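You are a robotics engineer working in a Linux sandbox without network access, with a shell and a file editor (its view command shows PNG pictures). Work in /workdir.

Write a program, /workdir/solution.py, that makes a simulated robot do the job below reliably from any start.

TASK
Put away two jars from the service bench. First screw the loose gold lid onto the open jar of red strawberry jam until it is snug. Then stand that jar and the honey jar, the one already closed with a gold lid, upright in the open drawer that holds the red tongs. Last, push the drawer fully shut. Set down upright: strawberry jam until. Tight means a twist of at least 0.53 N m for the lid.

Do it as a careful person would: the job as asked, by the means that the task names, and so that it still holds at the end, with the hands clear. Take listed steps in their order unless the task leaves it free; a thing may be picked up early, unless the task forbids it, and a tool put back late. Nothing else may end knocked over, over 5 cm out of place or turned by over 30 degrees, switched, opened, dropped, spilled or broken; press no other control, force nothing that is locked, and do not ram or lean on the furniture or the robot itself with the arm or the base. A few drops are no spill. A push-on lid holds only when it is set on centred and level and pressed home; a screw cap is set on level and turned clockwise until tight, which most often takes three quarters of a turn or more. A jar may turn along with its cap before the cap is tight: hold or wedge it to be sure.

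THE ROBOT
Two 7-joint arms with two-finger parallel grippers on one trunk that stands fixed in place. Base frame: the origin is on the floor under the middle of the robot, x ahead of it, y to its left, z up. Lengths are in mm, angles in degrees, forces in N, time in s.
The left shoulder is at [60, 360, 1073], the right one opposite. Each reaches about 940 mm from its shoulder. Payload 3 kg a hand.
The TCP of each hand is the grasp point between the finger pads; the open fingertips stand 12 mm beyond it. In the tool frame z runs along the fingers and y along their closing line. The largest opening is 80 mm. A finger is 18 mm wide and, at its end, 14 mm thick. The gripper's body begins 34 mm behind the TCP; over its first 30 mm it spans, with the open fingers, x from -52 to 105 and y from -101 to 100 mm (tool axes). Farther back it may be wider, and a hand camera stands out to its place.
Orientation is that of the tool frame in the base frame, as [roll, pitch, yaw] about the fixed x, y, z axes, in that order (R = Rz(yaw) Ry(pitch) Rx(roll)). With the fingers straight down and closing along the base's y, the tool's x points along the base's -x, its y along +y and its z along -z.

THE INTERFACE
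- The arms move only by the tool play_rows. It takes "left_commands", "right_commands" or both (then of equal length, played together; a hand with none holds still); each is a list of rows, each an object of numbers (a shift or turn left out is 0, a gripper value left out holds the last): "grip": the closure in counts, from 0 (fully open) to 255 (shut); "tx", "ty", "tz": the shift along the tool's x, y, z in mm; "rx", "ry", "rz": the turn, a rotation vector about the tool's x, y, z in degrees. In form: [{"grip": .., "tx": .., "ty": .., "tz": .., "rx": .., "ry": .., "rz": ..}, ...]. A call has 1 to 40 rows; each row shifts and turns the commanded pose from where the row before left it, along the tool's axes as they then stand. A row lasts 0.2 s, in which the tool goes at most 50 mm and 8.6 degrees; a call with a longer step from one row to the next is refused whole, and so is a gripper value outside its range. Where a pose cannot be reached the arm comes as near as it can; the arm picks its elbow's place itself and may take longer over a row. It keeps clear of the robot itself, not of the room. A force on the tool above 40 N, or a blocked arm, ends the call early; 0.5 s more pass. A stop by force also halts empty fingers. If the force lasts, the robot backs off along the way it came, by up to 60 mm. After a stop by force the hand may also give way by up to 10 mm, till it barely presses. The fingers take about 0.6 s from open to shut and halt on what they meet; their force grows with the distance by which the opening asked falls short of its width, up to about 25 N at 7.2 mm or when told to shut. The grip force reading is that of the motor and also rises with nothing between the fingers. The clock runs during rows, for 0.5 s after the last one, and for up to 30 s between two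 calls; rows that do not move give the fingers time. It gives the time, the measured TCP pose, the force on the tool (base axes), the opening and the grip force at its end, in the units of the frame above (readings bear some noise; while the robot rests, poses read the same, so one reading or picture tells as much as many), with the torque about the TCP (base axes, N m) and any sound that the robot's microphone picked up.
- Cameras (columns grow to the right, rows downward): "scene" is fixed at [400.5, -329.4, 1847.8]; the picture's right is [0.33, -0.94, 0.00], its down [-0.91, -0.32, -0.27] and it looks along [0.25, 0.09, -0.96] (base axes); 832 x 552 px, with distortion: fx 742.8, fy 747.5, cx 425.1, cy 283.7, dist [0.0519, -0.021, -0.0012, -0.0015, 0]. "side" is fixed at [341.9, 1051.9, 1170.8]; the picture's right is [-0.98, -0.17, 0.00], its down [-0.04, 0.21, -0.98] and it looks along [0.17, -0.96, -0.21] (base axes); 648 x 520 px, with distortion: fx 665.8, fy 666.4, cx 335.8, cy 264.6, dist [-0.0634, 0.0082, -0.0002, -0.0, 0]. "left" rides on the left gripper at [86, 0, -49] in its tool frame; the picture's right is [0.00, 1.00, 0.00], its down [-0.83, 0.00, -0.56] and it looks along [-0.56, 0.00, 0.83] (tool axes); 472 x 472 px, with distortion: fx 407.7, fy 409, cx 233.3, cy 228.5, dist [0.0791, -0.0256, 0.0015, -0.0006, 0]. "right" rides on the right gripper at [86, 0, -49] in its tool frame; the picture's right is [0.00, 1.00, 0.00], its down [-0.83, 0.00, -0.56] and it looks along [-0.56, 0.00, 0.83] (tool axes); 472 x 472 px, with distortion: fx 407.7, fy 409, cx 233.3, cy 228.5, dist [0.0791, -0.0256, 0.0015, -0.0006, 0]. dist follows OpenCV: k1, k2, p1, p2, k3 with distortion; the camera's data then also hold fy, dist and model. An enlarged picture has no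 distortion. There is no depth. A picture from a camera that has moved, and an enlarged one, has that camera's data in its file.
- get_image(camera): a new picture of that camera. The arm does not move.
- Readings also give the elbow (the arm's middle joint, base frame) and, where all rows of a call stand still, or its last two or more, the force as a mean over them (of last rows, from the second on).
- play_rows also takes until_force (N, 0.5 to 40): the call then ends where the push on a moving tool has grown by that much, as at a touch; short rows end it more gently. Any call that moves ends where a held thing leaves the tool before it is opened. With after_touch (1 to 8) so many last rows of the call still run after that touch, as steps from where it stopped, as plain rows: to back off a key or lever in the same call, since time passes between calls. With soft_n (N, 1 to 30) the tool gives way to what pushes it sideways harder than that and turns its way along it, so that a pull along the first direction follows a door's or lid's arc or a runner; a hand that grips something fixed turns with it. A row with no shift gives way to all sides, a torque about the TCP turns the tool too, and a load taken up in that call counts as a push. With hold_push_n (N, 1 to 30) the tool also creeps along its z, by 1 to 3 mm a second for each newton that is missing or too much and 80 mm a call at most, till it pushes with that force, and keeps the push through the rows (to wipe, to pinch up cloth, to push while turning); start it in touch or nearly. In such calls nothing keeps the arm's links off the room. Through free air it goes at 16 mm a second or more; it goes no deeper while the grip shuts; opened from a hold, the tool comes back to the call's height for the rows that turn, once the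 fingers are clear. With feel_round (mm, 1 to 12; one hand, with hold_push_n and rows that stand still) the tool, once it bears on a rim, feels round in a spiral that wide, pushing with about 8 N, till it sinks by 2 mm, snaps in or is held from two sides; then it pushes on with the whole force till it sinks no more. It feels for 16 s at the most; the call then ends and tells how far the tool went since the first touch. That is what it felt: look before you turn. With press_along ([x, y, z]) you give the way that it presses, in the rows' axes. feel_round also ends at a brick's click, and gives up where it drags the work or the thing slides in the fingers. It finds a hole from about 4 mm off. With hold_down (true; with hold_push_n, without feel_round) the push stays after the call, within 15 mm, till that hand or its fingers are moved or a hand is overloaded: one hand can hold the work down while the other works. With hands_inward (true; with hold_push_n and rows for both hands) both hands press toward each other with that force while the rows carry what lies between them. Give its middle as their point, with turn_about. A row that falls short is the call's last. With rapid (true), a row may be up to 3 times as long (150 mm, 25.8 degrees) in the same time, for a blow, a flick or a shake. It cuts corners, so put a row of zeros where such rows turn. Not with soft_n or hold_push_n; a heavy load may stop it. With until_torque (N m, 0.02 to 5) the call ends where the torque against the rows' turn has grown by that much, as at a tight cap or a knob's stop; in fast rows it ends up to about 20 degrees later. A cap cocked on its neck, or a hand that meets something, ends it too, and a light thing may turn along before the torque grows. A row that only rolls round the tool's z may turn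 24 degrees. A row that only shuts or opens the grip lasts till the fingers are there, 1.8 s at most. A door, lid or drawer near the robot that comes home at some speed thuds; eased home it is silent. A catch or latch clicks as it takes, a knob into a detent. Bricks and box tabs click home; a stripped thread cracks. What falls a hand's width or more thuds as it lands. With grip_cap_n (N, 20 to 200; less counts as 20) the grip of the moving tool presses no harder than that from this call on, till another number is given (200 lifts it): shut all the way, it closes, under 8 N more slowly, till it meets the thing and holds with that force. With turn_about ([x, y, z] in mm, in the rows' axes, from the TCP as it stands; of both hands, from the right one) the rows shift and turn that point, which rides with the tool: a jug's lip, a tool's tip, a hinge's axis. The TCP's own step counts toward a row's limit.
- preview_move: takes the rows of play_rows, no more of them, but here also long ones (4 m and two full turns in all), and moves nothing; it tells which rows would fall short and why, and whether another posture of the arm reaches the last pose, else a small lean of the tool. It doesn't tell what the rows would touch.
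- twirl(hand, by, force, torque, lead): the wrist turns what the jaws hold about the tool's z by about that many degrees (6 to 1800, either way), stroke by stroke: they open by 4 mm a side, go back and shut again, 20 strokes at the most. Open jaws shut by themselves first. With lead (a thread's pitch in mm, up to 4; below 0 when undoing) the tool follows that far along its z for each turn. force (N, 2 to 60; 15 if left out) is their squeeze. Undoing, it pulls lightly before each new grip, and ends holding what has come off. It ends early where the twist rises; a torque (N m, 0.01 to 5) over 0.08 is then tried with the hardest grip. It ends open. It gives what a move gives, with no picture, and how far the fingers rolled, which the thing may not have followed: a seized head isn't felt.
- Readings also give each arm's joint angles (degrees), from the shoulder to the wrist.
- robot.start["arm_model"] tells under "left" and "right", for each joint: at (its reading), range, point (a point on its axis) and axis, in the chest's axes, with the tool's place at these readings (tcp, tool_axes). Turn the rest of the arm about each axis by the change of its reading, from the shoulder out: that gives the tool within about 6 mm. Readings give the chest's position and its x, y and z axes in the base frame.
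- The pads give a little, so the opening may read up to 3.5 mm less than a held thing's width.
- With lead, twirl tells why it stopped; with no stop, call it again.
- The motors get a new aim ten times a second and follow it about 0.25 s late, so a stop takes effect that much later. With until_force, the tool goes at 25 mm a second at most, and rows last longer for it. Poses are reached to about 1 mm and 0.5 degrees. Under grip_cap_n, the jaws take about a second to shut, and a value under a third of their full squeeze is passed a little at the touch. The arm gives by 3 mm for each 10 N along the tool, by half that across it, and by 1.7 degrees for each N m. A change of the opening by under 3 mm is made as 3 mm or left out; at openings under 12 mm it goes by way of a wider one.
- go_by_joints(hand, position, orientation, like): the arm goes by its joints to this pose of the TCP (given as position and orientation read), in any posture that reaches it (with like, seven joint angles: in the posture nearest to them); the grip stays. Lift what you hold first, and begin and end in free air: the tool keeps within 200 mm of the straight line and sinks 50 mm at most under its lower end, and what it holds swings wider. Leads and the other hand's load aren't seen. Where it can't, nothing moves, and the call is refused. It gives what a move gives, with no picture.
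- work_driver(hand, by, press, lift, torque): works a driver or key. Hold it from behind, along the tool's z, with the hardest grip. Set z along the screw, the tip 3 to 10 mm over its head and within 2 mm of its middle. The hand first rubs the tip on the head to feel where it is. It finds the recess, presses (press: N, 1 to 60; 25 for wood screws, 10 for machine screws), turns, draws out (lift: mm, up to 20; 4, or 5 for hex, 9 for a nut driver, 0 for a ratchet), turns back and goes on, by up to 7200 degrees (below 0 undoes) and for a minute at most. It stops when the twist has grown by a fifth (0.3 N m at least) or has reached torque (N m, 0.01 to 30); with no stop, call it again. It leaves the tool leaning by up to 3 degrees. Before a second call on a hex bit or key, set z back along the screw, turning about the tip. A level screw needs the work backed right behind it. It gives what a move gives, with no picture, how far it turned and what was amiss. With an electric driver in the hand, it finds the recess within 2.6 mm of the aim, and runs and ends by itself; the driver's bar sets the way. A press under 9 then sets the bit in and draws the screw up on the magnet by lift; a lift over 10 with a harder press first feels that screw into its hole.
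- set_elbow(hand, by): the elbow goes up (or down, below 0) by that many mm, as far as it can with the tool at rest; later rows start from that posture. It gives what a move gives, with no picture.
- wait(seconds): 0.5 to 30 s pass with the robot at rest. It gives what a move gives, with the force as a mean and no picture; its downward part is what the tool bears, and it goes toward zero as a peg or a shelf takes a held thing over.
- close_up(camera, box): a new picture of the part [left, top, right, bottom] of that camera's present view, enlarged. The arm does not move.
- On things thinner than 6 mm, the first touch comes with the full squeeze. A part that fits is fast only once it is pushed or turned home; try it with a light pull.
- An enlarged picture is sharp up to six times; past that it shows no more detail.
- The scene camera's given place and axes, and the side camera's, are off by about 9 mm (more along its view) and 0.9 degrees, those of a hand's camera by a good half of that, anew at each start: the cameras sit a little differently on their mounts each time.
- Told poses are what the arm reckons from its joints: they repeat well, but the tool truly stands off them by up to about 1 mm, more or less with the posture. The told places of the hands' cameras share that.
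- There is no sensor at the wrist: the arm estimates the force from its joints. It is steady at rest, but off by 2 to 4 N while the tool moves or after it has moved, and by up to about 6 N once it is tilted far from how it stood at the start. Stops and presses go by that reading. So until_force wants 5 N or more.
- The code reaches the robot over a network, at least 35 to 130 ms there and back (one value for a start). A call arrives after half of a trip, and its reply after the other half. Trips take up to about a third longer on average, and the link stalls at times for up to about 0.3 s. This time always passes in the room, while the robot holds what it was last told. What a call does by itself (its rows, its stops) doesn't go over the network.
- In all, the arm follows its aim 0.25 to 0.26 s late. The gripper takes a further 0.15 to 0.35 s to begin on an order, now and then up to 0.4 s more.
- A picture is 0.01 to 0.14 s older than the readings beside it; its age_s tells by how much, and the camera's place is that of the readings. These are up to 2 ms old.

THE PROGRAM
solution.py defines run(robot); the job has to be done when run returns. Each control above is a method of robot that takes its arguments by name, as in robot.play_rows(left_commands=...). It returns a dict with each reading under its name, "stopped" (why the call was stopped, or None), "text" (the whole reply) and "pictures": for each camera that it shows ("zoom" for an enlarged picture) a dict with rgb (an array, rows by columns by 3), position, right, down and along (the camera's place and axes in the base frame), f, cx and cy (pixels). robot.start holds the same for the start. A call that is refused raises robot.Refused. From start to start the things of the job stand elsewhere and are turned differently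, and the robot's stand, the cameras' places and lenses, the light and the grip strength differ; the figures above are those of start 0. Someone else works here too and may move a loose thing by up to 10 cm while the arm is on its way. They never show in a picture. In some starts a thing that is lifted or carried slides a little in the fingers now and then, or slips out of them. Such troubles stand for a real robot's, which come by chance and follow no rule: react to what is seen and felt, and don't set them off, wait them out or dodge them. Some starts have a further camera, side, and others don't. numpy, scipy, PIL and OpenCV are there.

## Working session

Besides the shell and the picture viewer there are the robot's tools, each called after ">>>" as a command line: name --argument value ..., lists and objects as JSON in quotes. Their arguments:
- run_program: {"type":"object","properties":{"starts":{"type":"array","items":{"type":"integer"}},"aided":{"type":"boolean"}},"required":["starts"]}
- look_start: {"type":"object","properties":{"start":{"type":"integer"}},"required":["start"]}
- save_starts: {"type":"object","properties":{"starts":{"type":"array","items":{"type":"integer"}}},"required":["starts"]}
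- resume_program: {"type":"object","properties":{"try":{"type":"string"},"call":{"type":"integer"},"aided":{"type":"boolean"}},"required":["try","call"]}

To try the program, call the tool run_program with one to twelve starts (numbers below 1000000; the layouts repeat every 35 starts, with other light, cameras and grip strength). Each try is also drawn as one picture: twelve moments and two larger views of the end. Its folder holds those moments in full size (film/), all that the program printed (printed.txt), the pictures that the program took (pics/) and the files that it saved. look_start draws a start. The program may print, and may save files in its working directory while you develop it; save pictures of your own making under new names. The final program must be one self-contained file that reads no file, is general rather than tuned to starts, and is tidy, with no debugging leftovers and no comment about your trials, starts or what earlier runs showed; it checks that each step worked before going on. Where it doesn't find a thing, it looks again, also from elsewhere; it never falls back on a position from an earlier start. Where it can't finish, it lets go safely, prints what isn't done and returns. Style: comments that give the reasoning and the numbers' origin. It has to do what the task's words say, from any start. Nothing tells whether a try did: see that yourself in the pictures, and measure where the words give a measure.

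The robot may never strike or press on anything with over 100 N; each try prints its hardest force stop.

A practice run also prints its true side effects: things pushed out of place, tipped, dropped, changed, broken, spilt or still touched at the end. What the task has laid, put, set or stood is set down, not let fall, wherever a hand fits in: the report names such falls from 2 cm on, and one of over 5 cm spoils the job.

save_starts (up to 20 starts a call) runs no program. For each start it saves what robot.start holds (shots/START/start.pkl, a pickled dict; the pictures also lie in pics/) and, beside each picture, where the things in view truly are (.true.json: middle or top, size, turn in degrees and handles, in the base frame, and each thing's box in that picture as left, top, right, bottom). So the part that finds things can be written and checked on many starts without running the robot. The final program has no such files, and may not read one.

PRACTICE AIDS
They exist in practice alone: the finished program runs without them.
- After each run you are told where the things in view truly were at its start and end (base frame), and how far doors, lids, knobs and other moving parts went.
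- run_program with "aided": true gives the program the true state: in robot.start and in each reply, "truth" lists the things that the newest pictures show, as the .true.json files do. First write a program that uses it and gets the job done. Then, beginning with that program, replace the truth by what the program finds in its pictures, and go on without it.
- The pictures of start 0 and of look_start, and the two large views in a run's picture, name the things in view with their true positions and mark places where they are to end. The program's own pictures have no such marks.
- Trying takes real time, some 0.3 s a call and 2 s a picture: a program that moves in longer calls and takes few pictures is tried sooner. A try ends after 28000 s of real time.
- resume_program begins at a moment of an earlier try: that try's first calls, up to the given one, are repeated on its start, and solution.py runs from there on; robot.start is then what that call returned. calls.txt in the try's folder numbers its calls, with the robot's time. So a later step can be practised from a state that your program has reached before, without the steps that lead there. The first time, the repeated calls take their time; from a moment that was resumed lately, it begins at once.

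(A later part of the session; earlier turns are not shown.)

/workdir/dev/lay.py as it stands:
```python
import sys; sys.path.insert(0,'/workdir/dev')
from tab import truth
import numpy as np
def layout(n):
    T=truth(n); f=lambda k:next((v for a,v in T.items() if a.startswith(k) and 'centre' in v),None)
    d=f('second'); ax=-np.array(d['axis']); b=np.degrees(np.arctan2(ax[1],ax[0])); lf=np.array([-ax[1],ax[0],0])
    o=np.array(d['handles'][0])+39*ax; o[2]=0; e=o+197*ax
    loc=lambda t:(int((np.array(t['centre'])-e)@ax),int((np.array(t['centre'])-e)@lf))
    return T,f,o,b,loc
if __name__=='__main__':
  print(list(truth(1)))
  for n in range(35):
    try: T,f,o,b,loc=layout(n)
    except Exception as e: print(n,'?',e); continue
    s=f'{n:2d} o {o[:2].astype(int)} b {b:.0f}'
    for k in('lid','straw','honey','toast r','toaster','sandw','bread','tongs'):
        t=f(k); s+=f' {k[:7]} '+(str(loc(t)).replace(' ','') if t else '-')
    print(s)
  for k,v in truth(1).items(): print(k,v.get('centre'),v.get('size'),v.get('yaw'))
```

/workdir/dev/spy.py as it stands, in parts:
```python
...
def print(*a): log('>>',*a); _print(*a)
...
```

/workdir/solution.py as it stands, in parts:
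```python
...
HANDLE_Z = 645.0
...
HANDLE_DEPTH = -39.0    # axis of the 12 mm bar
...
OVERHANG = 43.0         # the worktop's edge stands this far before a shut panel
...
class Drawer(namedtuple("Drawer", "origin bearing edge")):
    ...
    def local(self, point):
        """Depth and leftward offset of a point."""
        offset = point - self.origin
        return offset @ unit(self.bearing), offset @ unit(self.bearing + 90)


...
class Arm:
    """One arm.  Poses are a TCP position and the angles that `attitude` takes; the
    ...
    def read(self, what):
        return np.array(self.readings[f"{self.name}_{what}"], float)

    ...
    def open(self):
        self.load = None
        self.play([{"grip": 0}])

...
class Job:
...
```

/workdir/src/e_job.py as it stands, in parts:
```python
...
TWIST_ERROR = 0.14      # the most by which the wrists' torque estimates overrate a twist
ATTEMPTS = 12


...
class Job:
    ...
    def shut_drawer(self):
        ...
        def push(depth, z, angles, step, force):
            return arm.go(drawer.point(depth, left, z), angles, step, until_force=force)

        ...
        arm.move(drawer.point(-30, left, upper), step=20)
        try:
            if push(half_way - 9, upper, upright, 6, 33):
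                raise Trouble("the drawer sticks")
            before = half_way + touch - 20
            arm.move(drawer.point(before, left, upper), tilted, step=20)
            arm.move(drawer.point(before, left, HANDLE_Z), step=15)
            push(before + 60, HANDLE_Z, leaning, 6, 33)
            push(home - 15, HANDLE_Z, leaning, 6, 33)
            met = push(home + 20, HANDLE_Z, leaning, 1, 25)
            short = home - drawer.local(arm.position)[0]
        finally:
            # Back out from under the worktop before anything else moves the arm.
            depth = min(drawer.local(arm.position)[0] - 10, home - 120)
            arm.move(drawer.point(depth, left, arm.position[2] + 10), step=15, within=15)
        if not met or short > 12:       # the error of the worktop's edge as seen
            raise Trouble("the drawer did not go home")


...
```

View /workdir/runs/038_start1025/pics/108_left.png

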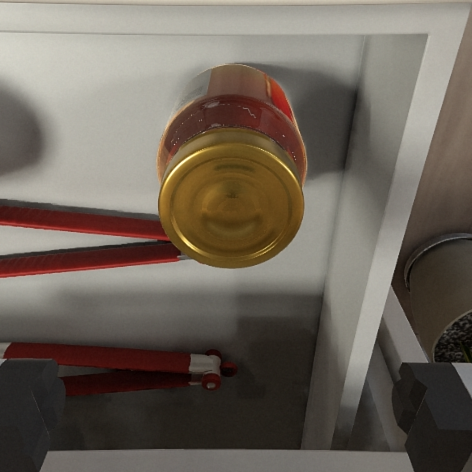

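View /workdir/runs/038_start1025/pics/089_right.png

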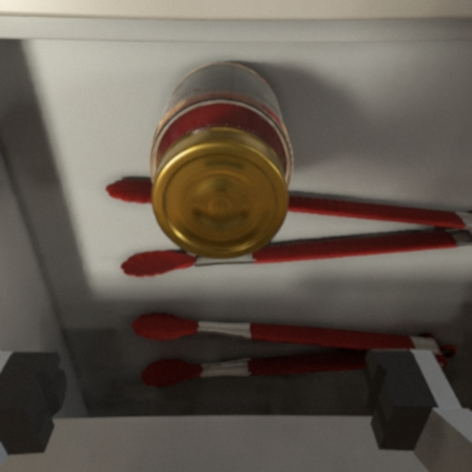

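```bash
cd /workdir && cat dev/build.sh && ls dev && ls runs/038_start1019 && grep -n "" runs/038_start1019/calls.txt | sed -n 150,200p
```

```text
#!/bin/sh
cd /workdir
cat src/a_head.py src/b_vision.py src/c_arm.py src/d_bench.py src/e_job.py > solution.py
[ "$1" = final ] || cat dev/spy.py >> solution.py
python3 -m py_compile solution.py && rm -rf __pycache__
a.png
b.png
b_vision_037.py
ba0.py
ba1.py
ba2.py
build.sh
camerr.pkl
col.py
collect.py
d1.png
d2.png
d3.png
d4.png
drop.py
e_job_024.py
e_job_before.py
exp_t.py
ferr.pkl
final_024.py
final_037.py
final_038.py
fing.py
fing2.py
fing3.py
geo.py
lay.py
lg.sh
m0.png
m1.png
m2.png
m3.png
mkset.py
montage.py
off.py
plan.py
push.py
rel.py
show.py
slide.py
spy.py
spy2.py
stub.py
surveys.pkl
t1.py
t2.py
t3.py
t4.py
t5.py
t6.py
t7.py
t8.py
t9.py
tab.py
v10.pkl
v10.py
v11.py
v12.py
v13.pkl
v13.py
v14.py
v15.py
v16.py
v2.py
v3.py
v4.py
v5.py
v6.py
v7.py
v8.py
v9.py
vis.py
xlib.py
calls.txt
film
film.png
pics
printed.txt
solution.py
150:150 298.3 s play_rows
151:151 306.1 s play_rows
152:152 308.9 s play_rows
153:153 310.3 s play_rows
154:154 314.2 s play_rows
155:155 319.3 s go_by_joints
156:156 321.9 s go_by_joints
157:157 324.9 s play_rows
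158:158 326.3 s play_rows
159:159 328.3 s play_rows
160:160 334.2 s play_rows
161:161 336.1 s play_rows
162:162 338.2 s play_rows
163:163 341.6 s play_rows
164:164 345.6 s play_rows
165:165 353.6 s play_rows
166:166 356.4 s play_rows
167:167 357.8 s play_rows
168:168 361.9 s play_rows
169:169 367.6 s go_by_joints
170:170 370.2 s go_by_joints
171:171 373.4 s play_rows
172:172 375.2 s play_rows
173:173 377.2 s play_rows
174:174 383.2 s play_rows
175:175 384.9 s play_rows
176:176 387.0 s play_rows
177:177 390.3 s play_rows
178:178 394.3 s play_rows
179:179 402.6 s play_rows
180:180 405.4 s play_rows
181:181 406.9 s play_rows
182:182 410.8 s play_rows
183:183 416.4 s go_by_joints
184:184 419.1 s go_by_joints
185:185 422.1 s play_rows
186:186 423.7 s play_rows
187:187 425.7 s play_rows
188:188 431.6 s play_rows
189:189 433.4 s play_rows
190:190 435.5 s play_rows
191:191 438.8 s play_rows
192:192 442.9 s play_rows
193:193 450.9 s play_rows
194:194 453.6 s play_rows
195:195 455.2 s play_rows
196:196 459.1 s play_rows
197:197 464.4 s go_by_joints
198:198 466.9 s go_by_joints
199:199 469.9 s play_rows
200:200 471.3 s play_rows
```

```bash
cd /workdir && cat dev/spy.py && cat dev/push.py | head -40 && dev/build.sh && cat >> solution.py <<'EOF'


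_shut = Job.shut_drawer
def _logged_shut(self):
    d = self.drawer
    home = HANDLE_DEPTH - 17 + d.edge + OVERHANG
    go = Arm.go
    def logged(arm, position, angles=None, step=40.0, **options):
        r = go(arm, position, angles, step, **options)
        if options.get("until_force"):
            print("PUSH", arm.name, "aim-home %.1f" % (d.local(position)[0] - home), "at-home %.1f" % (d.local(arm.position)[0] - home),
                  "F", np.round(arm.read("wrist_force"), 1), r)
        return r
    Arm.go = logged
    try:
        _shut(self)
    finally:
        Arm.go = go
Job.shut_drawer = _logged_shut
ATTEMPTS = 4
EOF
```

```text
# ---- development shim: logs calls and stores pictures with the truth
import pickle, sys
SHOTS=[]; LOGF=open('log.txt','w'); MEM={}
_print=print
def log(*a): _print(*a,file=LOGF,flush=True)
def print(*a): log('>>',*a); _print(*a)
def remember(T):
    hon=[np.array(t['centre']) for t in T if t['name']=='honey jar' and 'centre' in t]
    for t in T:
        if t['name'].startswith('strawberry') and 'size' in t: MEM['jam']=t
        if t['name']=='honey jar' and 'size' in t: MEM['honey']=t
        if t['name'].startswith('second') and 'axis' in t: MEM['drawer']=t
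    for t in T:
        if t['name']=='lid' and 'size' in t and not('honey' in MEM and np.linalg.norm(np.subtract(t['centre'],MEM['honey']['centre']))<50): MEM['lid']=t
LAST={}
def tr(o):
    out=[]
    for t in o.get('truth') or []:
        if t['name'][:3] in('str','lid','hon') and 'yaw' in t:
            k=t['name'][:3]
            if k=='lid' and 'honey' in MEM and np.linalg.norm(np.subtract(t['centre'],MEM['honey']['centre']))<50: continue
            v=([int(v) for v in t['centre']],int(t['yaw']),t['tilt'])
            if LAST.get(k)!=v: LAST[k]=v; out.append(f'{k}{v[0]}y{v[1]}t{v[2]}')
    return ' '.join(out)
class Spy:
    def __init__(s,r): s.r=r; s.start=r.start; s.Refused=r.Refused; remember(r.start.get('truth') or []); s.last=dict(r.start)
    def __getattr__(s,n):
        f=getattr(s.r,n)
        def g(**k):
            o=f(**k); fr=sys._getframe(1); st=[]
            while fr and fr.f_code.co_name not in('run','_run'): st.append(fr.f_code.co_name); fr=fr.f_back
            st='<'.join(x for x in st if x not in('play','go','<listcomp>','<genexpr>'))
            remember(o.get('truth') or [])
            if 'left_position' in o: s.last=o
            if n in('get_image','close_up'):
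                h=k['camera']; p=dict(list(o['pictures'].values())[0])
                SHOTS.append(dict(tag=st,cam=h,pic=p,truth=o.get('truth'),mem=dict(MEM),state={a:b for a,b in s.last.items() if a.startswith(('left','right','time'))}))
                tt=[(t['name'][:3],[int(v) for v in t['centre']],t['yaw'],t['tilt']) for t in (o.get('truth') or []) if t['name'][:3] in('str','lid','hon') and 'yaw' in t]
                log('  PIC',len(SHOTS)-1,h,st.replace('picture<','').replace('look<',''),tr(o))
            elif 'left_position' in o:
                h='left' if 'left_commands' in k or k.get('hand')=='left' else 'right'
                snd=[l for l in o['text'].split('\n') if any(w in l for w in('sound','heard','thud','click','crack','short'))]
                log(f"  {o['time_s']:6.1f} {h[0]} {st}",o[h+'_position'],o[h+'_orientation'],'F',o[h+'_wrist_force'],'Tz',o[h+'_wrist_torque'][2],'op',o[h+'_opening'],o[h+'_grip_force'],'q',[int(v) for v in o[h+'_joint angles']],('STOP '+o['stopped'].split('):')[-1][:110]) if o['stopped'] else '',*snd,tr(o) if h=='right' or 1 else '')
            return o
        return g
_run=run
def run(robot):
    try: _run(Spy(robot))
    finally: pickle.dump(SHOTS,open('shots.pkl','wb'))
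import sys,pickle; sys.path.insert(0,'/workdir/dev')
for f in('a_head','b_vision','c_arm','d_bench'): exec(open(f'/workdir/src/{f}.py').read())
from lay import layout
from xlib import Kin
class Rb: pass
rb=Rb(); rb.start=pickle.load(open('shots/1/start.pkl','rb'))
arms=[Arm(rb,dict(rb.start),h) for h in('right','left')]
seen=set()
for n in range(35):
    T,f,o,b,loc=layout(n); key=(round(o[0]),round(o[1]))
    if key in seen: continue
    seen.add(key); D=Drawer(o,b,197); s=f'{n:2d} {key} {b:.0f}'
    for a in arms:
        for left in(-70,0,70):
            p0=D.point(-76,left,645); p1=D.point(184,left,645)
            s+=f' |{a.name[0]}{left:+3d} d{apart(p0,a.shoulder):.0f} s{a.stretch(p0,(b,12,0)):.0f}-{a.stretch(p1,(b,28,0)):.0f}'
    print(s)
```

>>> run_program --starts '[1019]'

```text
start 1019: the program ran to its end; ended at 313 s after 149 calls; force stops 0; side effects: none; picture: runs/039_start1019/film.png
truly, at the start (base frame, mm): strawberry jam jar middle [755.0, -687.0, 951.0], turned -149.0 degrees; second left service bench drawer inside top [798.0, -618.0, 610.0], turned -135.0 degrees; honey jar middle [977.0, -492.0, 948.0], turned -81.0 degrees; second left service bench drawer middle [747.0, -567.0, 626.0], slid to 240.0 (shut 0.0, open 655.0)
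truly, at the end (base frame, mm): strawberry jam jar middle [724.0, -636.0, 661.0], turned -95.0 degrees; honey jar middle [810.0, -553.0, 658.0], turned -119.0 degrees; second left service bench drawer middle [916.0, -737.0, 626.0], slid to -0.0 (shut 0.0, open 655.0)
truly, parts that move: second left service bench drawer slides from 0 (shut) to 655 (open) mm: 240 at the start, -0 to 240 on the way, -0 at the end; toaster browning dial turns from 0 (shut) to 250 (open) degrees: 100 at the start, 100 to 100 on the way, 100 at the end; top left service bench drawer slides from 0 (shut) to 655 (open) mm: 0 at the start, 0 to 0 on the way, 0 at the end; toaster cancel button slides from 0 (shut) to 2 (open) mm: -0 at the start, -0 to -0 on the way, -0 at the end; sandwich press switch turns from -7 (shut) to 7 (open) degrees: -7 at the start, -7 to -7 on the way, -7 at the end; sandwich press lid turns from 0 (shut) to 100 (open) degrees: -0 at the start, -0 to -0 on the way, -0 at the end; toaster lever slides from 0 (shut) to 76 (open) mm: -0 at the start, -0 to -0 on the way, -0 at the end; third left service bench drawer slides from 0 (shut) to 655 (open) mm: 0 at the start, 0 to 0 on the way, 0 at the end
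The lid is tight: it took a twist of 0.84 N m.
Trying again: the honey jar stands awkwardly.
PUSH right aim-home -86.0 at-home -87.8 F [-3.8  2.3  2.3] None
PUSH right aim-home -93.0 at-home -94.1 F [-3.1  1.6 -2.5] None
PUSH right aim-home -15.0 at-home -15.0 F [-4.8  4.  -3.9] None
PUSH right aim-home 20.0 at-home 11.6 F [-0.2  1.7  2.3] stopped in row 37 (right hand): the force on the tool changed by as much as was asked; the commanded pose now lies on the row's line, as far along as the tool got
```

```bash
cd /workdir && python3 - <<'EOF'
p='src/e_job.py'
s=open(p).read()
old="""            push(home - 15, HANDLE_Z, leaning, 6, 33)
            met = push(home + 20, HANDLE_Z, leaning, 1, 25)
"""
new="""            # Ease it home.  Beyond the edge's error, the arm gives by 8 mm under 25 N.
            push(home - EDGE_ERROR, HANDLE_Z, leaning, 6, 33)
            met = push(home + 2 * EDGE_ERROR, HANDLE_Z, leaning, 1.2, 25)
"""
assert old in s
s=s.replace(old,new)
old="""        if not met or short > 12:       # the error of the worktop's edge as seen
"""
new="""        if not met or short > EDGE_ERROR:
"""
assert old in s
s=s.replace(old,new)
old="""ATTEMPTS = 12
"""
new="""EDGE_ERROR = 15.0       # of the worktop's edge as seen from afar: half its thickness
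ATTEMPTS = 12
"""
assert old in s
s=s.replace(old,new)
open(p,'w').write(s)
EOF
dev/build.sh final && awk 'length>100' solution.py; grep -n "EDGE_ERROR" solution.py; cp solution.py dev/final_040.py
```

```text
771:EDGE_ERROR = 15.0       # of the worktop's edge as seen from afar: half its thickness
1207:            push(home - EDGE_ERROR, HANDLE_Z, leaning, 6, 33)
1208:            met = push(home + 2 * EDGE_ERROR, HANDLE_Z, leaning, 1.2, 25)
1214:        if not met or short > EDGE_ERROR:
```

```bash
cd /workdir && sed -i "s|^EDGE_ERROR = 15.0 .*|EDGE_ERROR = 15.0       # of the worktop's edge: a hand camera's 5 mm and half degree, at 1 m|" src/e_job.py && dev/build.sh final && awk 'length>100' solution.py; grep -n "EDGE_ERROR" solution.py; cp solution.py dev/final_040.py; tail -50 solution.py
```

```text
771:EDGE_ERROR = 15.0       # of the worktop's edge: a hand camera's 5 mm and half degree, at 1 m
1207:            push(home - EDGE_ERROR, HANDLE_Z, leaning, 6, 33)
1208:            met = push(home + 2 * EDGE_ERROR, HANDLE_Z, leaning, 1.2, 25)
1214:        if not met or short > EDGE_ERROR:

    def shut_drawer(self):
        """Push the drawer half way by its panel, then home by its handle."""
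        drawer = self.drawer
        touch = HANDLE_DEPTH - 17       # the bar's radius and half a leaning finger
        home = touch + drawer.edge + OVERHANG
        # For the last stretch the hand leans, so that the wrist clears the worktop.
        upright, tilted, leaning = ((drawer.bearing, lean, 0) for lean in (0, 12, 28))
        # So low down, an arm works best about 520 mm from its shoulder; much nearer, it
        # folds up.  If one way fails, the next best is taken.
        ways = [(arm, left) for arm in self.arms for left in (-60, 0, 60)
                if arm.stretch(drawer.point(home, left, HANDLE_Z), leaning) < EASY_STRETCH]
        if not ways:
            raise Trouble("the drawer's handle is out of reach")
        ways.sort(key=lambda way: abs(apart(drawer.point(0, way[1], 0), way[0].shoulder) - 520))
        arm, left = ways[self.pushes % len(ways)]
        self.pushes += 1
        self.other_arm(arm).park()

        def push(depth, z, angles, step, force):
            return arm.go(drawer.point(depth, left, z), angles, step, until_force=force)

        # With the drawer far out, a hand as low as the handle would meet the robot's body.
        # Runners and catch take up to 25 N.
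        upper = PANEL_Z - 10
        half_way = drawer.edge - 90     # keeps the upright wrist off the worktop's edge
        arm.travel(drawer.point(-30, left, 800), upright)
        arm.close()
        arm.move(drawer.point(-30, left, upper), step=20)
        try:
            if push(half_way - 9, upper, upright, 6, 33):
                raise Trouble("the drawer sticks")
            before = half_way + touch - 20
            arm.move(drawer.point(before, left, upper), tilted, step=20)
            arm.move(drawer.point(before, left, HANDLE_Z), step=15)
            push(before + 60, HANDLE_Z, leaning, 6, 33)
            # Ease it home.  Beyond the edge's error, the arm gives by 8 mm under 25 N.
            push(home - EDGE_ERROR, HANDLE_Z, leaning, 6, 33)
            met = push(home + 2 * EDGE_ERROR, HANDLE_Z, leaning, 1.2, 25)
            short = home - drawer.local(arm.position)[0]
        finally:
            # Back out from under the worktop before anything else moves the arm.
            depth = min(drawer.local(arm.position)[0] - 10, home - 120)
            arm.move(drawer.point(depth, left, arm.position[2] + 10), step=15, within=15)
        if not met or short > EDGE_ERROR:
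            raise Trouble("the drawer did not go home")


def run(robot):
    Job(robot).run()
```

>>> run_program --starts '[1036,1037,1038,1039,1040,1041,1042,1043,1044,1045,1046,1047]'

```text
start 1036: the program ran to its end; ended at 211 s after 98 calls; force stops 0; side effects: none; picture: runs/040_start1036/film.png
truly, at the start (base frame, mm): strawberry jam jar middle [695.0, -499.0, 951.0], turned -85.0 degrees; honey jar middle [758.0, -128.0, 948.0], turned 63.0 degrees; second left service bench drawer middle [679.0, 77.0, 626.0], slid to 240.0 (shut 0.0, open 655.0); lid middle [680.0, -224.0, 907.0], turned -90.0 degrees; lid middle [758.0, -128.0, 992.0], turned 63.0 degrees; slice of bread middle [947.0, -460.0, 929.0]
truly, at the end (base frame, mm): strawberry jam jar middle [720.0, 17.0, 661.0], turned -3.0 degrees; honey jar middle [723.0, 138.0, 658.0], turned 45.0 degrees; second left service bench drawer middle [919.0, 77.0, 626.0], slid to -0.0 (shut 0.0, open 655.0)
truly, parts that move: second left service bench drawer slides from 0 (shut) to 655 (open) mm: 240 at the start, -0 to 240 on the way, -0 at the end; sandwich press switch turns from -7 (shut) to 7 (open) degrees: -7 at the start, -7 to -7 on the way, -7 at the end; sandwich press lid turns from 0 (shut) to 100 (open) degrees: -0 at the start, -0 to -0 on the way, -0 at the end; top left service bench drawer slides from 0 (shut) to 655 (open) mm: 0 at the start, 0 to 0 on the way, 0 at the end; left service bench cupboard door turns from 0 (shut) to 94 (open) degrees: 0 at the start, 0 to 0 on the way, 0 at the end; toaster browning dial turns from 0 (shut) to 250 (open) degrees: 100 at the start, 100 to 100 on the way, 100 at the end; third left service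 bench drawer slides from 0 (shut) to 655 (open) mm: 0 at the start, 0 to 0 on the way, 0 at the end
The lid is tight: it took a twist of 0.90 N m.

start 1037: the program ran to its end; ended at 280 s after 133 calls; force stops 0; side effects: none; picture: runs/040_start1037/film.png
truly, at the start (base frame, mm): strawberry jam jar middle [935.0, -559.0, 951.0], turned 108.0 degrees; second left service bench drawer inside top [901.0, -173.0, 610.0], turned -90.0 degrees; honey jar middle [911.0, -310.0, 948.0], turned -73.0 degrees; second left service bench drawer middle [829.0, -173.0, 626.0], slid to 240.0 (shut 0.0, open 655.0); lid middle [830.0, -432.0, 907.0], turned -90.0 degrees
truly, at the end (base frame, mm): strawberry jam jar middle [867.0, -234.0, 661.0], turned -145.0 degrees; honey jar middle [869.0, -116.0, 658.0], turned -78.0 degrees; second left service bench drawer middle [1069.0, -173.0, 626.0], slid to -0.0 (shut 0.0, open 655.0)
truly, parts that move: second left service bench drawer slides from 0 (shut) to 655 (open) mm: 240 at the start, -0 to 240 on the way, -0 at the end; sandwich press switch turns from -7 (shut) to 7 (open) degrees: -7 at the start, -7 to -7 on the way, -7 at the end; sandwich press lid turns from 0 (shut) to 100 (open) degrees: -0 at the start, -0 to -0 on the way, -0 at the end; top left service bench drawer slides from 0 (shut) to 655 (open) mm: 0 at the start, 0 to 0 on the way, 0 at the end; toaster browning dial turns from 0 (shut) to 250 (open) degrees: 100 at the start, 100 to 100 on the way, 100 at the end; toaster cancel button slides from 0 (shut) to 2 (open) mm: -0 at the start, -0 to -0 on the way, -0 at the end; toaster lever slides from 0 (shut) to 76 (open) mm: -0 at the start, -0 to -0 on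 the way, -0 at the end; third left service bench drawer slides from 0 (shut) to 655 (open) mm: 0 at the start, 0 to 0 on the way, 0 at the end
The lid is tight: it took a twist of 0.84 N m.

start 1038: the program ran to its end; ended at 253 s after 117 calls; force stops 0; side effects: none; picture: runs/040_start1038/film.png
truly, at the start (base frame, mm): strawberry jam jar middle [897.0, -216.0, 951.0], turned -70.0 degrees; second left service bench drawer inside top [751.0, 77.0, 610.0], turned -90.0 degrees; honey jar middle [621.0, 247.0, 948.0], turned 21.0 degrees; second left service bench drawer middle [679.0, 77.0, 626.0], slid to 240.0 (shut 0.0, open 655.0); lid middle [621.0, 247.0, 992.0], turned 21.0 degrees; lid middle [680.0, -107.0, 907.0], turned -90.0 degrees; toast rack middle [915.0, 123.0, 960.0], turned -90.0 degrees; toaster cancel button middle [1025.0, 200.0, 938.0], slid to -0.0 (shut 0.0, open 2.0); toaster browning dial middle [1022.0, 140.0, 938.0], turned to 100.0 degrees (shut 0.0, open 250.0)
truly, at the end (base frame, mm): strawberry jam jar middle [711.0, 20.0, 661.0], turned -7.0 degrees; honey jar middle [715.0, 221.0, 658.0], turned 32.0 degrees; second left service bench drawer middle [919.0, 77.0, 626.0], slid to -0.0 (shut 0.0, open 655.0)
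truly, parts that move: second left service bench drawer slides from 0 (shut) to 655 (open) mm: 240 at the start, -0 to 240 on the way, -0 at the end; toaster cancel button slides from 0 (shut) to 2 (open) mm: -0 at the start, -0 to -0 on the way, -0 at the end; toaster browning dial turns from 0 (shut) to 250 (open) degrees: 100 at the start, 100 to 100 on the way, 100 at the end; sandwich press switch turns from -7 (shut) to 7 (open) degrees: -7 at the start, -7 to -7 on the way, -7 at the end; sandwich press lid turns from 0 (shut) to 100 (open) degrees: -0 at the start, -0 to -0 on the way, -0 at the end; top left service bench drawer slides from 0 (shut) to 655 (open) mm: 0 at the start, 0 to 0 on the way, 0 at the end; left service bench cupboard door turns from 0 (shut) to 94 (open) degrees: 0 at the start, 0 to 0 on the way, 0 at the end; third left service bench drawer slides from 0 (shut) to 655 (open) mm: 0 at the start, 0 to 0 on the way, 0 at the end
The lid is tight: it took a twist of 0.78 N m.

start 1039: the program ran to its end; ended at 304 s after 140 calls; force stops 0; side effects: none; picture: runs/040_start1039/film.png
truly, at the start (base frame, mm): strawberry jam jar middle [893.0, 36.0, 951.0], turned -32.0 degrees; second left service bench drawer inside top [751.0, 77.0, 610.0], turned -90.0 degrees; honey jar middle [800.0, 156.0, 948.0], turned 125.0 degrees; second left service bench drawer middle [679.0, 77.0, 626.0], slid to 240.0 (shut 0.0, open 655.0); lid middle [680.0, 67.0, 907.0], turned -90.0 degrees; lid middle [800.0, 156.0, 992.0], turned 125.0 degrees
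truly, at the end (base frame, mm): strawberry jam jar middle [714.0, 11.0, 661.0], turned 10.0 degrees; honey jar middle [717.0, 213.0, 658.0], turned 141.0 degrees; second left service bench drawer middle [919.0, 77.0, 626.0], slid to -0.0 (shut 0.0, open 655.0)
truly, parts that move: second left service bench drawer slides from 0 (shut) to 655 (open) mm: 240 at the start, -0 to 240 on the way, -0 at the end; toaster browning dial turns from 0 (shut) to 250 (open) degrees: 100 at the start, 100 to 100 on the way, 100 at the end; toaster cancel button slides from 0 (shut) to 2 (open) mm: -0 at the start, -0 to -0 on the way, -0 at the end; toaster lever slides from 0 (shut) to 76 (open) mm: -0 at the start, -0 to -0 on the way, -0 at the end; sandwich press lid turns from 0 (shut) to 100 (open) degrees: -0 at the start, -0 to -0 on the way, -0 at the end; top left service bench drawer slides from 0 (shut) to 655 (open) mm: 0 at the start, 0 to 0 on the way, 0 at the end; sandwich press switch turns from -7 (shut) to 7 (open) degrees: -7 at the start, -7 to -7 on the way, -7 at the end; third left service bench drawer slides from 0 (shut) to 655 (open) mm: 0 at the start, 0 to 0 on the way, 0 at the end
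Trying again: the jam jar slipped out of the left hand.
The lid is tight: it took a twist of 0.84 N m.

start 1040: the program ran to its end; ended at 297 s after 131 calls; force stops 0; side effects: none; picture: runs/040_start1040/film.png
truly, at the start (base frame, mm): strawberry jam jar middle [985.0, -280.0, 951.0], turned 16.0 degrees; honey jar middle [800.0, 11.0, 948.0], turned 77.0 degrees; second left service bench drawer middle [779.0, -23.0, 626.0], slid to 240.0 (shut 0.0, open 655.0); lid middle [800.0, 11.0, 992.0], turned 77.0 degrees; lid middle [780.0, -98.0, 907.0], turned -90.0 degrees
truly, at the end (base frame, mm): strawberry jam jar middle [817.0, -82.0, 661.0], turned 82.0 degrees; honey jar middle [816.0, 122.0, 658.0], turned 107.0 degrees; second left service bench drawer middle [1019.0, -23.0, 626.0], slid to -0.0 (shut 0.0, open 655.0)
truly, parts that move: second left service bench drawer slides from 0 (shut) to 655 (open) mm: 240 at the start, -0 to 240 on the way, -0 at the end; sandwich press switch turns from -7 (shut) to 7 (open) degrees: -7 at the start, -7 to -7 on the way, -7 at the end; sandwich press lid turns from 0 (shut) to 100 (open) degrees: -0 at the start, -0 to -0 on the way, -0 at the end; toaster browning dial turns from 0 (shut) to 250 (open) degrees: 100 at the start, 100 to 100 on the way, 100 at the end; top left service bench drawer slides from 0 (shut) to 655 (open) mm: 0 at the start, 0 to 0 on the way, 0 at the end; toaster cancel button slides from 0 (shut) to 2 (open) mm: -0 at the start, -0 to -0 on the way, -0 at the end; toaster lever slides from 0 (shut) to 76 (open) mm: -0 at the start, -0 to -0 on the way, -0 at the end; left service bench cupboard door turns from 0 (shut) to 94 (open)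 degrees: 0 at the start, 0 to 0 on the way, 0 at the end
The lid is tight: it took a twist of 0.89 N m.

start 1041: the program ran to its end; ended at 243 s after 112 calls; force stops 0; side effects: none; picture: runs/040_start1041/film.png
truly, at the start (base frame, mm): strawberry jam jar middle [883.0, -132.0, 951.0], turned 164.0 degrees; second left service bench drawer inside top [851.0, -23.0, 610.0], turned -90.0 degrees; honey jar middle [749.0, 130.0, 948.0], turned 119.0 degrees; second left service bench drawer middle [779.0, -23.0, 626.0], slid to 240.0 (shut 0.0, open 655.0); lid middle [749.0, 130.0, 992.0], turned 119.0 degrees; lid middle [735.0, -160.0, 907.0], turned -90.0 degrees
truly, at the end (base frame, mm): strawberry jam jar middle [816.0, -82.0, 661.0], turned -144.0 degrees; honey jar middle [816.0, 118.0, 658.0], turned 136.0 degrees; second left service bench drawer middle [1019.0, -23.0, 626.0], slid to -0.0 (shut 0.0, open 655.0)
truly, parts that move: second left service bench drawer slides from 0 (shut) to 655 (open) mm: 240 at the start, -0 to 240 on the way, -0 at the end; toaster browning dial turns from 0 (shut) to 250 (open) degrees: 100 at the start, 100 to 100 on the way, 100 at the end; sandwich press lid turns from 0 (shut) to 100 (open) degrees: -0 at the start, -0 to -0 on the way, -0 at the end; sandwich press switch turns from -7 (shut) to 7 (open) degrees: -7 at the start, -7 to -7 on the way, -7 at the end; top left service bench drawer slides from 0 (shut) to 655 (open) mm: 0 at the start, 0 to 0 on the way, 0 at the end; toaster cancel button slides from 0 (shut) to 2 (open) mm: -0 at the start, -0 to -0 on the way, -0 at the end; toaster lever slides from 0 (shut) to 76 (open) mm: -0 at the start, -0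 to -0 on the way, -0 at the end; left service bench cupboard door turns from 0 (shut) to 94 (open) degrees: 0 at the start, 0 to 0 on the way, 0 at the end
The lid is tight: it took a twist of 0.82 N m.

start 1042: the program ran to its end; ended at 223 s after 108 calls; force stops 0; side effects: none; picture: runs/040_start1042/film.png
truly, at the start (base frame, mm): strawberry jam jar middle [737.0, -128.0, 951.0], turned 147.0 degrees; second left service bench drawer inside top [751.0, -23.0, 610.0], turned -90.0 degrees; honey jar middle [642.0, 115.0, 948.0], turned 51.0 degrees; second left service bench drawer middle [679.0, -23.0, 626.0], slid to 240.0 (shut 0.0, open 655.0); lid middle [642.0, 115.0, 992.0], turned 51.0 degrees; lid middle [680.0, -232.0, 907.0], turned -90.0 degrees
truly, at the end (base frame, mm): strawberry jam jar middle [714.0, -80.0, 661.0], turned -166.0 degrees; honey jar middle [716.0, 117.0, 658.0], turned 74.0 degrees; second left service bench drawer middle [919.0, -23.0, 626.0], slid to -0.0 (shut 0.0, open 655.0)
truly, parts that move: second left service bench drawer slides from 0 (shut) to 655 (open) mm: 240 at the start, -0 to 240 on the way, -0 at the end; sandwich press switch turns from -7 (shut) to 7 (open) degrees: -7 at the start, -7 to -7 on the way, -7 at the end; top left service bench drawer slides from 0 (shut) to 655 (open) mm: 0 at the start, 0 to 0 on the way, 0 at the end; sandwich press lid turns from 0 (shut) to 100 (open) degrees: -0 at the start, -0 to -0 on the way, -0 at the end; toaster browning dial turns from 0 (shut) to 250 (open) degrees: 100 at the start, 100 to 100 on the way, 100 at the end; toaster cancel button slides from 0 (shut) to 2 (open) mm: -0 at the start, -0 to -0 on the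 way, -0 at the end; toaster lever slides from 0 (shut) to 76 (open) mm: -0 at the start, -0 to -0 on the way, -0 at the end; third left service bench drawer slides from 0 (shut) to 655 (open) mm: 0 at the start, 0 to 0 on the way, 0 at the end
The lid is tight: it took a twist of 0.84 N m.

start 1043: the program ran to its end; ended at 224 s after 99 calls; force stops 0; side effects: none; picture: runs/040_start1043/film.png
truly, at the start (base frame, mm): strawberry jam jar middle [786.0, -102.0, 951.0], turned 170.0 degrees; second left service bench drawer inside top [751.0, 77.0, 610.0], turned -90.0 degrees; honey jar middle [766.0, 299.0, 948.0], turned 174.0 degrees; second left service bench drawer middle [679.0, 77.0, 626.0], slid to 240.0 (shut 0.0, open 655.0); lid middle [766.0, 299.0, 992.0], turned 175.0 degrees; lid middle [680.0, 40.0, 907.0], turned -90.0 degrees; toast rack middle [915.0, 270.0, 960.0], turned -90.0 degrees
truly, at the end (base frame, mm): strawberry jam jar middle [712.0, 18.0, 661.0], turned -144.0 degrees; honey jar middle [712.0, 217.0, 658.0], turned 180.0 degrees; second left service bench drawer middle [919.0, 77.0, 626.0], slid to -0.0 (shut 0.0, open 655.0)
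truly, parts that move: second left service bench drawer slides from 0 (shut) to 655 (open) mm: 240 at the start, -0 to 240 on the way, -0 at the end; toaster browning dial turns from 0 (shut) to 250 (open) degrees: 100 at the start, 100 to 100 on the way, 100 at the end; top left service bench drawer slides from 0 (shut) to 655 (open) mm: 0 at the start, 0 to 0 on the way, 0 at the end; toaster cancel button slides from 0 (shut) to 2 (open) mm: -0 at the start, -0 to -0 on the way, -0 at the end; sandwich press switch turns from -7 (shut) to 7 (open) degrees: -7 at the start, -7 to -7 on the way, -7 at the end; sandwich press lid turns from 0 (shut) to 100 (open) degrees: -0 at the start, -0 to -0 on the way, -0 at the end; toaster lever slides from 0 (shut) to 76 (open) mm: -0 at the start, -0 to -0 on the way, -0 at the end; left service bench cupboard door turns from 0 (shut) to 94 (open) degrees: 0 at the start, 0 to 0 on the way, 0 at the end
The lid is tight: it took a twist of 0.84 N m.

start 1044: the program ran to its end; ended at 251 s after 113 calls; force stops 0; side effects: none; picture: runs/040_start1044/film.png
truly, at the start (base frame, mm): strawberry jam jar middle [840.0, -171.0, 951.0], turned 177.0 degrees; honey jar middle [704.0, 158.0, 948.0], turned -6.0 degrees; second left service bench drawer middle [679.0, 77.0, 626.0], slid to 240.0 (shut 0.0, open 655.0); lid middle [680.0, -101.0, 907.0], turned -90.0 degrees; lid middle [704.0, 158.0, 992.0], turned -6.0 degrees
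truly, at the end (base frame, mm): honey jar middle [717.0, 214.0, 658.0], turned 9.0 degrees; second left service bench drawer middle [919.0, 77.0, 626.0], slid to -0.0 (shut 0.0, open 655.0)
truly, parts that move: second left service bench drawer slides from 0 (shut) to 655 (open) mm: 240 at the start, -0 to 240 on the way, -0 at the end; sandwich press switch turns from -7 (shut) to 7 (open) degrees: -7 at the start, -7 to -7 on the way, -7 at the end; sandwich press lid turns from 0 (shut) to 100 (open) degrees: -0 at the start, -0 to -0 on the way, -0 at the end; toaster browning dial turns from 0 (shut) to 250 (open) degrees: 100 at the start, 100 to 100 on the way, 100 at the end; top left service bench drawer slides from 0 (shut) to 655 (open) mm: 0 at the start, 0 to 0 on the way, 0 at the end; toaster lever slides from 0 (shut) to 76 (open) mm: -0 at the start, -0 to -0 on the way, -0 at the end; toaster cancel button slides from 0 (shut) to 2 (open) mm: -0 at the start, -0 to -0 on the way, -0 at the end; left service bench cupboard door turns from 0 (shut) to 94 (open) degrees: 0 at the start, 0 to 0 on the way, 0 at the end
The lid is tight: it took a twist of 0.87 N m.

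start 1045: the program ran to its end; ended at 237 s after 111 calls; force stops 1, the hardest at 47 N; side effects: none; picture: runs/040_start1045/film.png
truly, at the start (base frame, mm): strawberry jam jar middle [816.0, 10.0, 951.0], turned 72.0 degrees; honey jar middle [519.0, 526.0, 948.0], turned 40.0 degrees; second left service bench drawer middle [567.0, 322.0, 626.0], slid to 240.0 (shut 0.0, open 655.0); lid middle [519.0, 526.0, 992.0], turned 40.0 degrees; lid middle [639.0, 252.0, 907.0], turned -45.0 degrees; toast rack middle [643.0, 581.0, 960.0], turned -45.0 degrees; toaster browning dial middle [765.0, 609.0, 938.0], turned to 100.0 degrees (shut 0.0, open 250.0); toaster cancel button middle [725.0, 654.0, 938.0], slid to -0.0 (shut 0.0, open 2.0); toaster lever middle [821.0, 708.0, 1026.0], slid to -0.0 (shut 0.0, open 76.0)
truly, at the end (base frame, mm): strawberry jam jar middle [502.0, 451.0, 661.0], turned -54.0 degrees; honey jar middle [589.0, 367.0, 658.0], turned 64.0 degrees; second left service bench drawer middle [737.0, 492.0, 626.0], slid to -0.0 (shut 0.0, open 655.0)
truly, parts that move: second left service bench drawer slides from 0 (shut) to 655 (open) mm: 240 at the start, -0 to 240 on the way, -0 at the end; toaster browning dial turns from 0 (shut) to 250 (open) degrees: 100 at the start, 100 to 100 on the way, 100 at the end; toaster cancel button slides from 0 (shut) to 2 (open) mm: -0 at the start, -0 to -0 on the way, -0 at the end; toaster lever slides from 0 (shut) to 76 (open) mm: -0 at the start, -0 to -0 on the way, -0 at the end; sandwich press switch turns from -7 (shut) to 7 (open) degrees: -7 at the start, -7 to -7 on the way, -7 at the end; top left service bench drawer slides from 0 (shut) to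 655 (open) mm: 0 at the start, 0 to 0 on the way, 0 at the end; left service bench cupboard door turns from 0 (shut) to 94 (open) degrees: 0 at the start, 0 to 0 on the way, 0 at the end; third left service bench drawer slides from 0 (shut) to 655 (open) mm: 0 at the start, 0 to 0 on the way, 0 at the end
The lid is tight: it took a twist of 0.91 N m.

start 1046: the program ran to its end; ended at 280 s after 125 calls; force stops 0; side effects: none; picture: runs/040_start1046/film.png
truly, at the start (base frame, mm): strawberry jam jar middle [921.0, -239.0, 951.0], turned -175.0 degrees; second left service bench drawer inside top [801.0, 27.0, 610.0], turned -90.0 degrees; honey jar middle [819.0, 213.0, 948.0], turned 75.0 degrees; second left service bench drawer middle [729.0, 27.0, 626.0], slid to 240.0 (shut 0.0, open 655.0); lid middle [730.0, -149.0, 907.0], turned -90.0 degrees; lid middle [819.0, 213.0, 992.0], turned 75.0 degrees
truly, at the end (base frame, mm): strawberry jam jar middle [771.0, -36.0, 661.0], turned -115.0 degrees; honey jar middle [769.0, 165.0, 658.0], turned 81.0 degrees; second left service bench drawer middle [969.0, 27.0, 626.0], slid to -0.0 (shut 0.0, open 655.0)
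truly, parts that move: second left service bench drawer slides from 0 (shut) to 655 (open) mm: 240 at the start, -0 to 240 on the way, -0 at the end; sandwich press switch turns from -7 (shut) to 7 (open) degrees: -7 at the start, -7 to -7 on the way, -7 at the end; sandwich press lid turns from 0 (shut) to 100 (open) degrees: -0 at the start, -0 to -0 on the way, -0 at the end; toaster browning dial turns from 0 (shut) to 250 (open) degrees: 100 at the start, 100 to 100 on the way, 100 at the end; top left service bench drawer slides from 0 (shut) to 655 (open) mm: 0 at the start, 0 to 0 on the way, 0 at the end; toaster cancel button slides from 0 (shut) to 2 (open) mm: -0 at the start, -0 to -0 on the way, -0 at the end; toaster lever slides from 0 (shut) to 76 (open) mm: -0 at the start, -0 to -0 on the way, -0 at the end; third left service bench drawer slides from 0 (shut) to 655 (open) mm: 0 at the start, 0 to 0 on the way, 0 at the end
The lid is tight: it took a twist of 0.72 N m.

start 1047: the program ran to its end; ended at 231 s after 108 calls; force stops 0; side effects: none; picture: runs/040_start1047/film.png
truly, at the start (base frame, mm): strawberry jam jar middle [711.0, -241.0, 951.0], turned 45.0 degrees; second left service bench drawer inside top [801.0, 27.0, 610.0], turned -90.0 degrees; honey jar middle [700.0, 65.0, 948.0], turned 109.0 degrees; second left service bench drawer middle [729.0, 27.0, 626.0], slid to 240.0 (shut 0.0, open 655.0); lid middle [700.0, 65.0, 992.0], turned 109.0 degrees; lid middle [730.0, -66.0, 907.0], turned -90.0 degrees; toast rack middle [965.0, 164.0, 960.0], turned -90.0 degrees
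truly, at the end (base frame, mm): strawberry jam jar middle [765.0, -30.0, 661.0], turned 111.0 degrees; honey jar middle [763.0, 171.0, 658.0], turned 132.0 degrees; second left service bench drawer middle [969.0, 27.0, 626.0], slid to -0.0 (shut 0.0, open 655.0)
truly, parts that move: second left service bench drawer slides from 0 (shut) to 655 (open) mm: 240 at the start, -0 to 240 on the way, -0 at the end; top left service bench drawer slides from 0 (shut) to 655 (open) mm: 0 at the start, 0 to 0 on the way, 0 at the end; toaster browning dial turns from 0 (shut) to 250 (open) degrees: 100 at the start, 100 to 100 on the way, 100 at the end; toaster cancel button slides from 0 (shut) to 2 (open) mm: -0 at the start, -0 to -0 on the way, -0 at the end; sandwich press switch turns from -7 (shut) to 7 (open) degrees: -7 at the start, -7 to -7 on the way, -7 at the end; sandwich press lid turns from 0 (shut) to 100 (open) degrees: -0 at the start, -0 to -0 on the way, -0 at the end; toaster lever slides from 0 (shut) to 76 (open) mm: -0 at the start, -0 to -0 on the way, -0 at the end; third left service bench drawer slides from 0 (shut) to 655 (open) mm: 0 at the start, 0 to 0 on the way, 0 at the end
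The lid is tight: it took a twist of 1.00 N m.
```

View /workdir/runs/040_start1044/film.png

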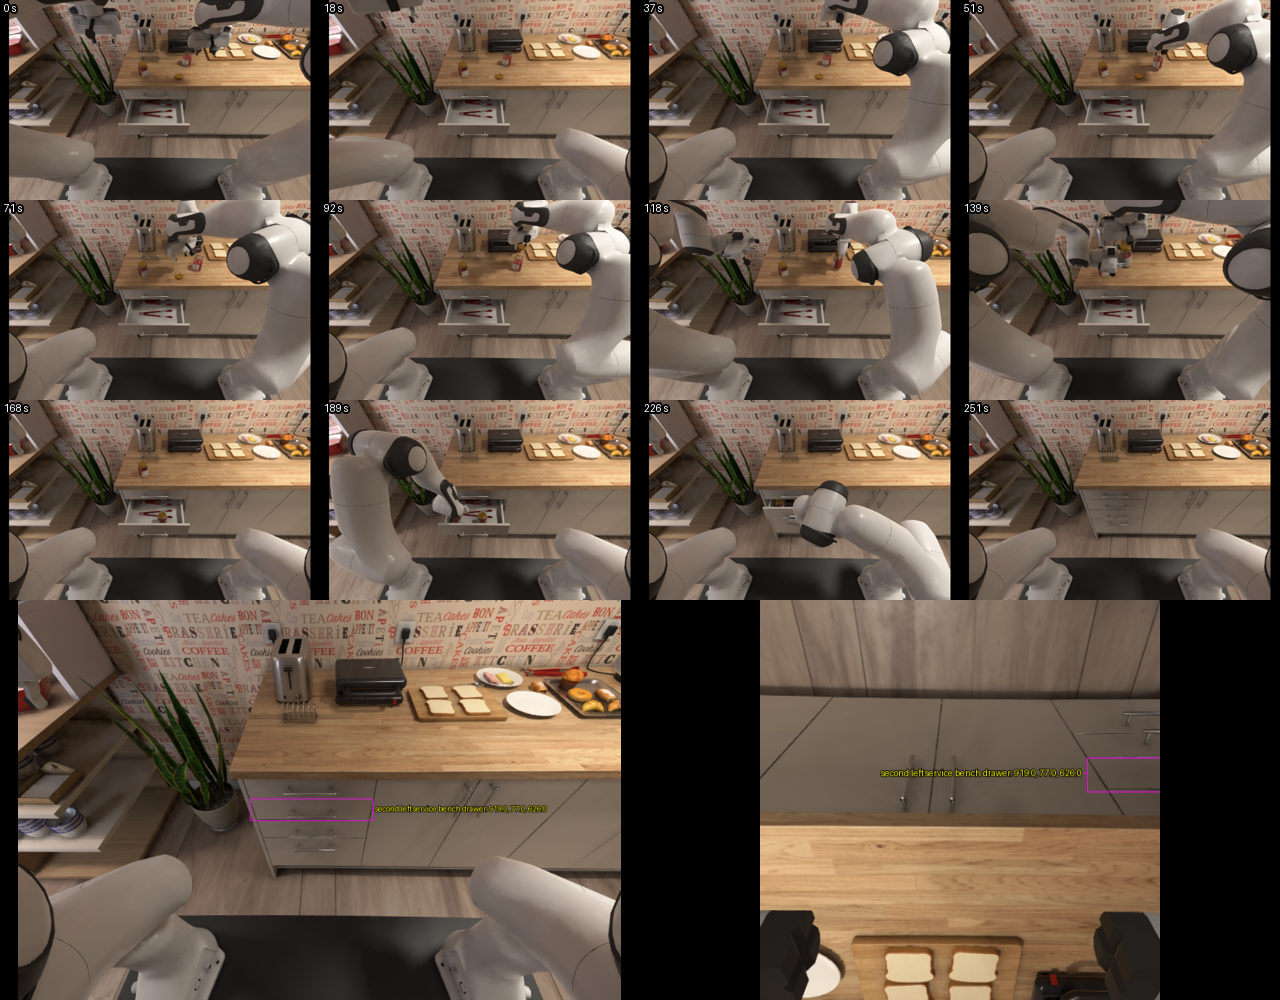

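View /workdir/runs/040_start1045/film.png

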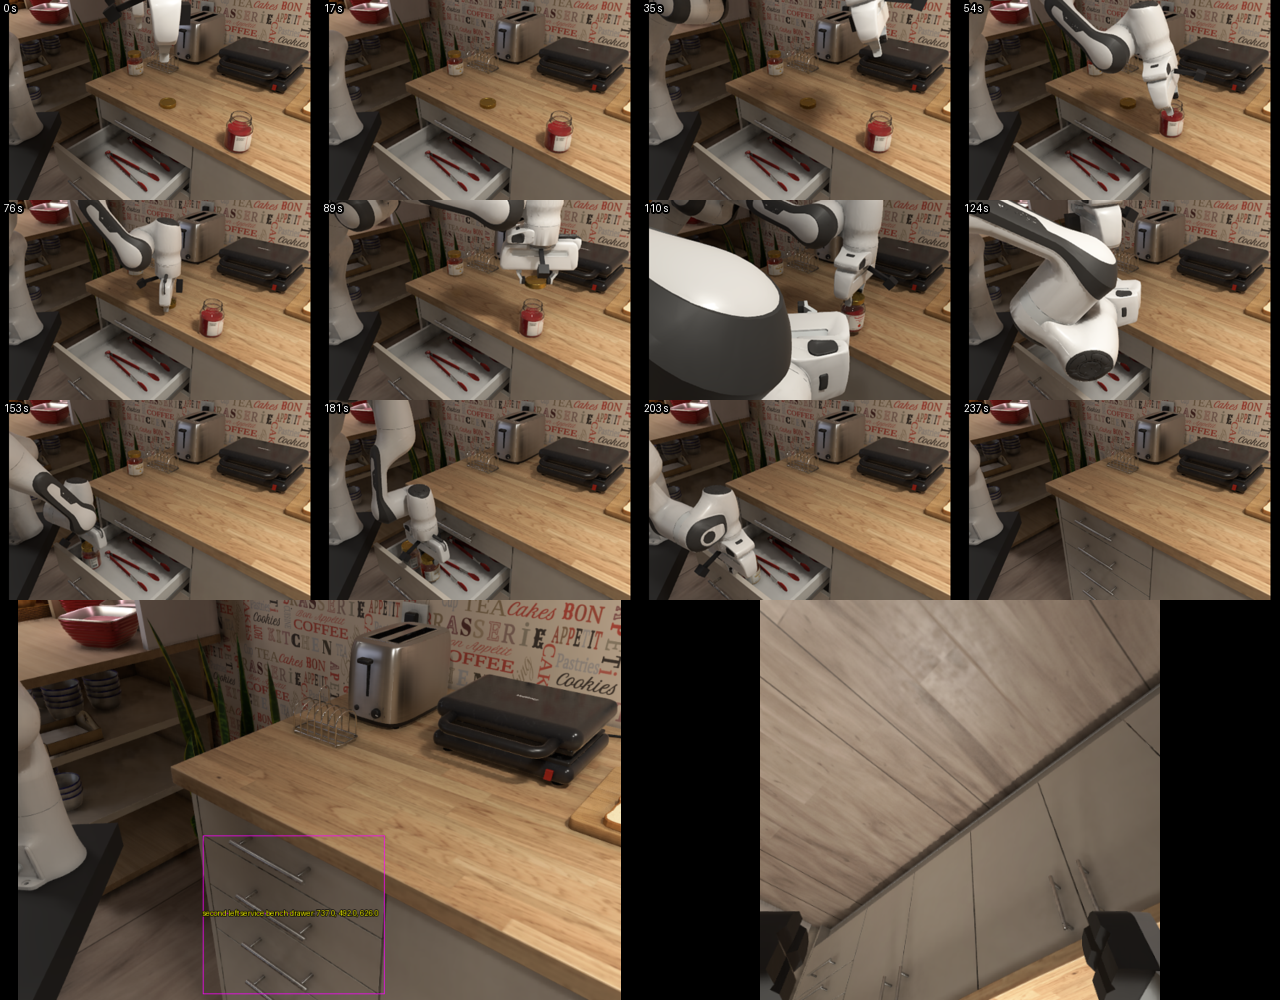

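```bash
cd /workdir && ls runs/040_start1044/pics | grep png | tail -4; cat runs/040_start1045/calls.txt | tail -22; cat runs/040_start1045/printed.txt; grep -v "play_rows$\|go_by_joints$\|get_image$" runs/040_start1045/calls.txt
```

```text
065_right.png
103_right.png
110_left.png
122_left.png
90 181.4 s play_rows
91 185.3 s play_rows
92 186.4 s play_rows
93 188.2 s play_rows
94 188.9 s play_rows
95 188.9 s get_image
96 192.2 s play_rows
97 195.0 s go_by_joints
98 198.2 s go_by_joints
99 201.2 s play_rows
100 202.5 s play_rows
101 204.5 s play_rows
102 210.6 s play_rows
103 212.4 s play_rows
104 214.4 s play_rows
105 217.6 s play_rows
106 221.8 s play_rows
107 225.9 s play_rows
108 228.4 s play_rows
109 229.8 s play_rows
110 233.5 s play_rows
111 236.9 s go_by_joints
The lid is tight: it took a twist of 0.91 N m.
```

```bash
cd /workdir && cat > dev/pushlog.py <<'EOF'


_shut = Job.shut_drawer
def _logged_shut(self):
    d = self.drawer
    home = HANDLE_DEPTH - 17 + d.edge + OVERHANG
    go = Arm.go
    def logged(arm, position, angles=None, step=40.0, **options):
        r = go(arm, position, angles, step, **options)
        if options.get("until_force"):
            print("PUSH", arm.name, "aim-home %.1f" % (d.local(position)[0] - home), "at-home %.1f" % (d.local(arm.position)[0] - home),
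                  "F", np.round(arm.read("wrist_force"), 1), (r or "")[:110])
        return r
    Arm.go = logged
    try:
        _shut(self)
    finally:
        Arm.go = go
Job.shut_drawer = _logged_shut
EOF
dev/build.sh && cat dev/pushlog.py >> solution.py
```

```text
(no output)
```

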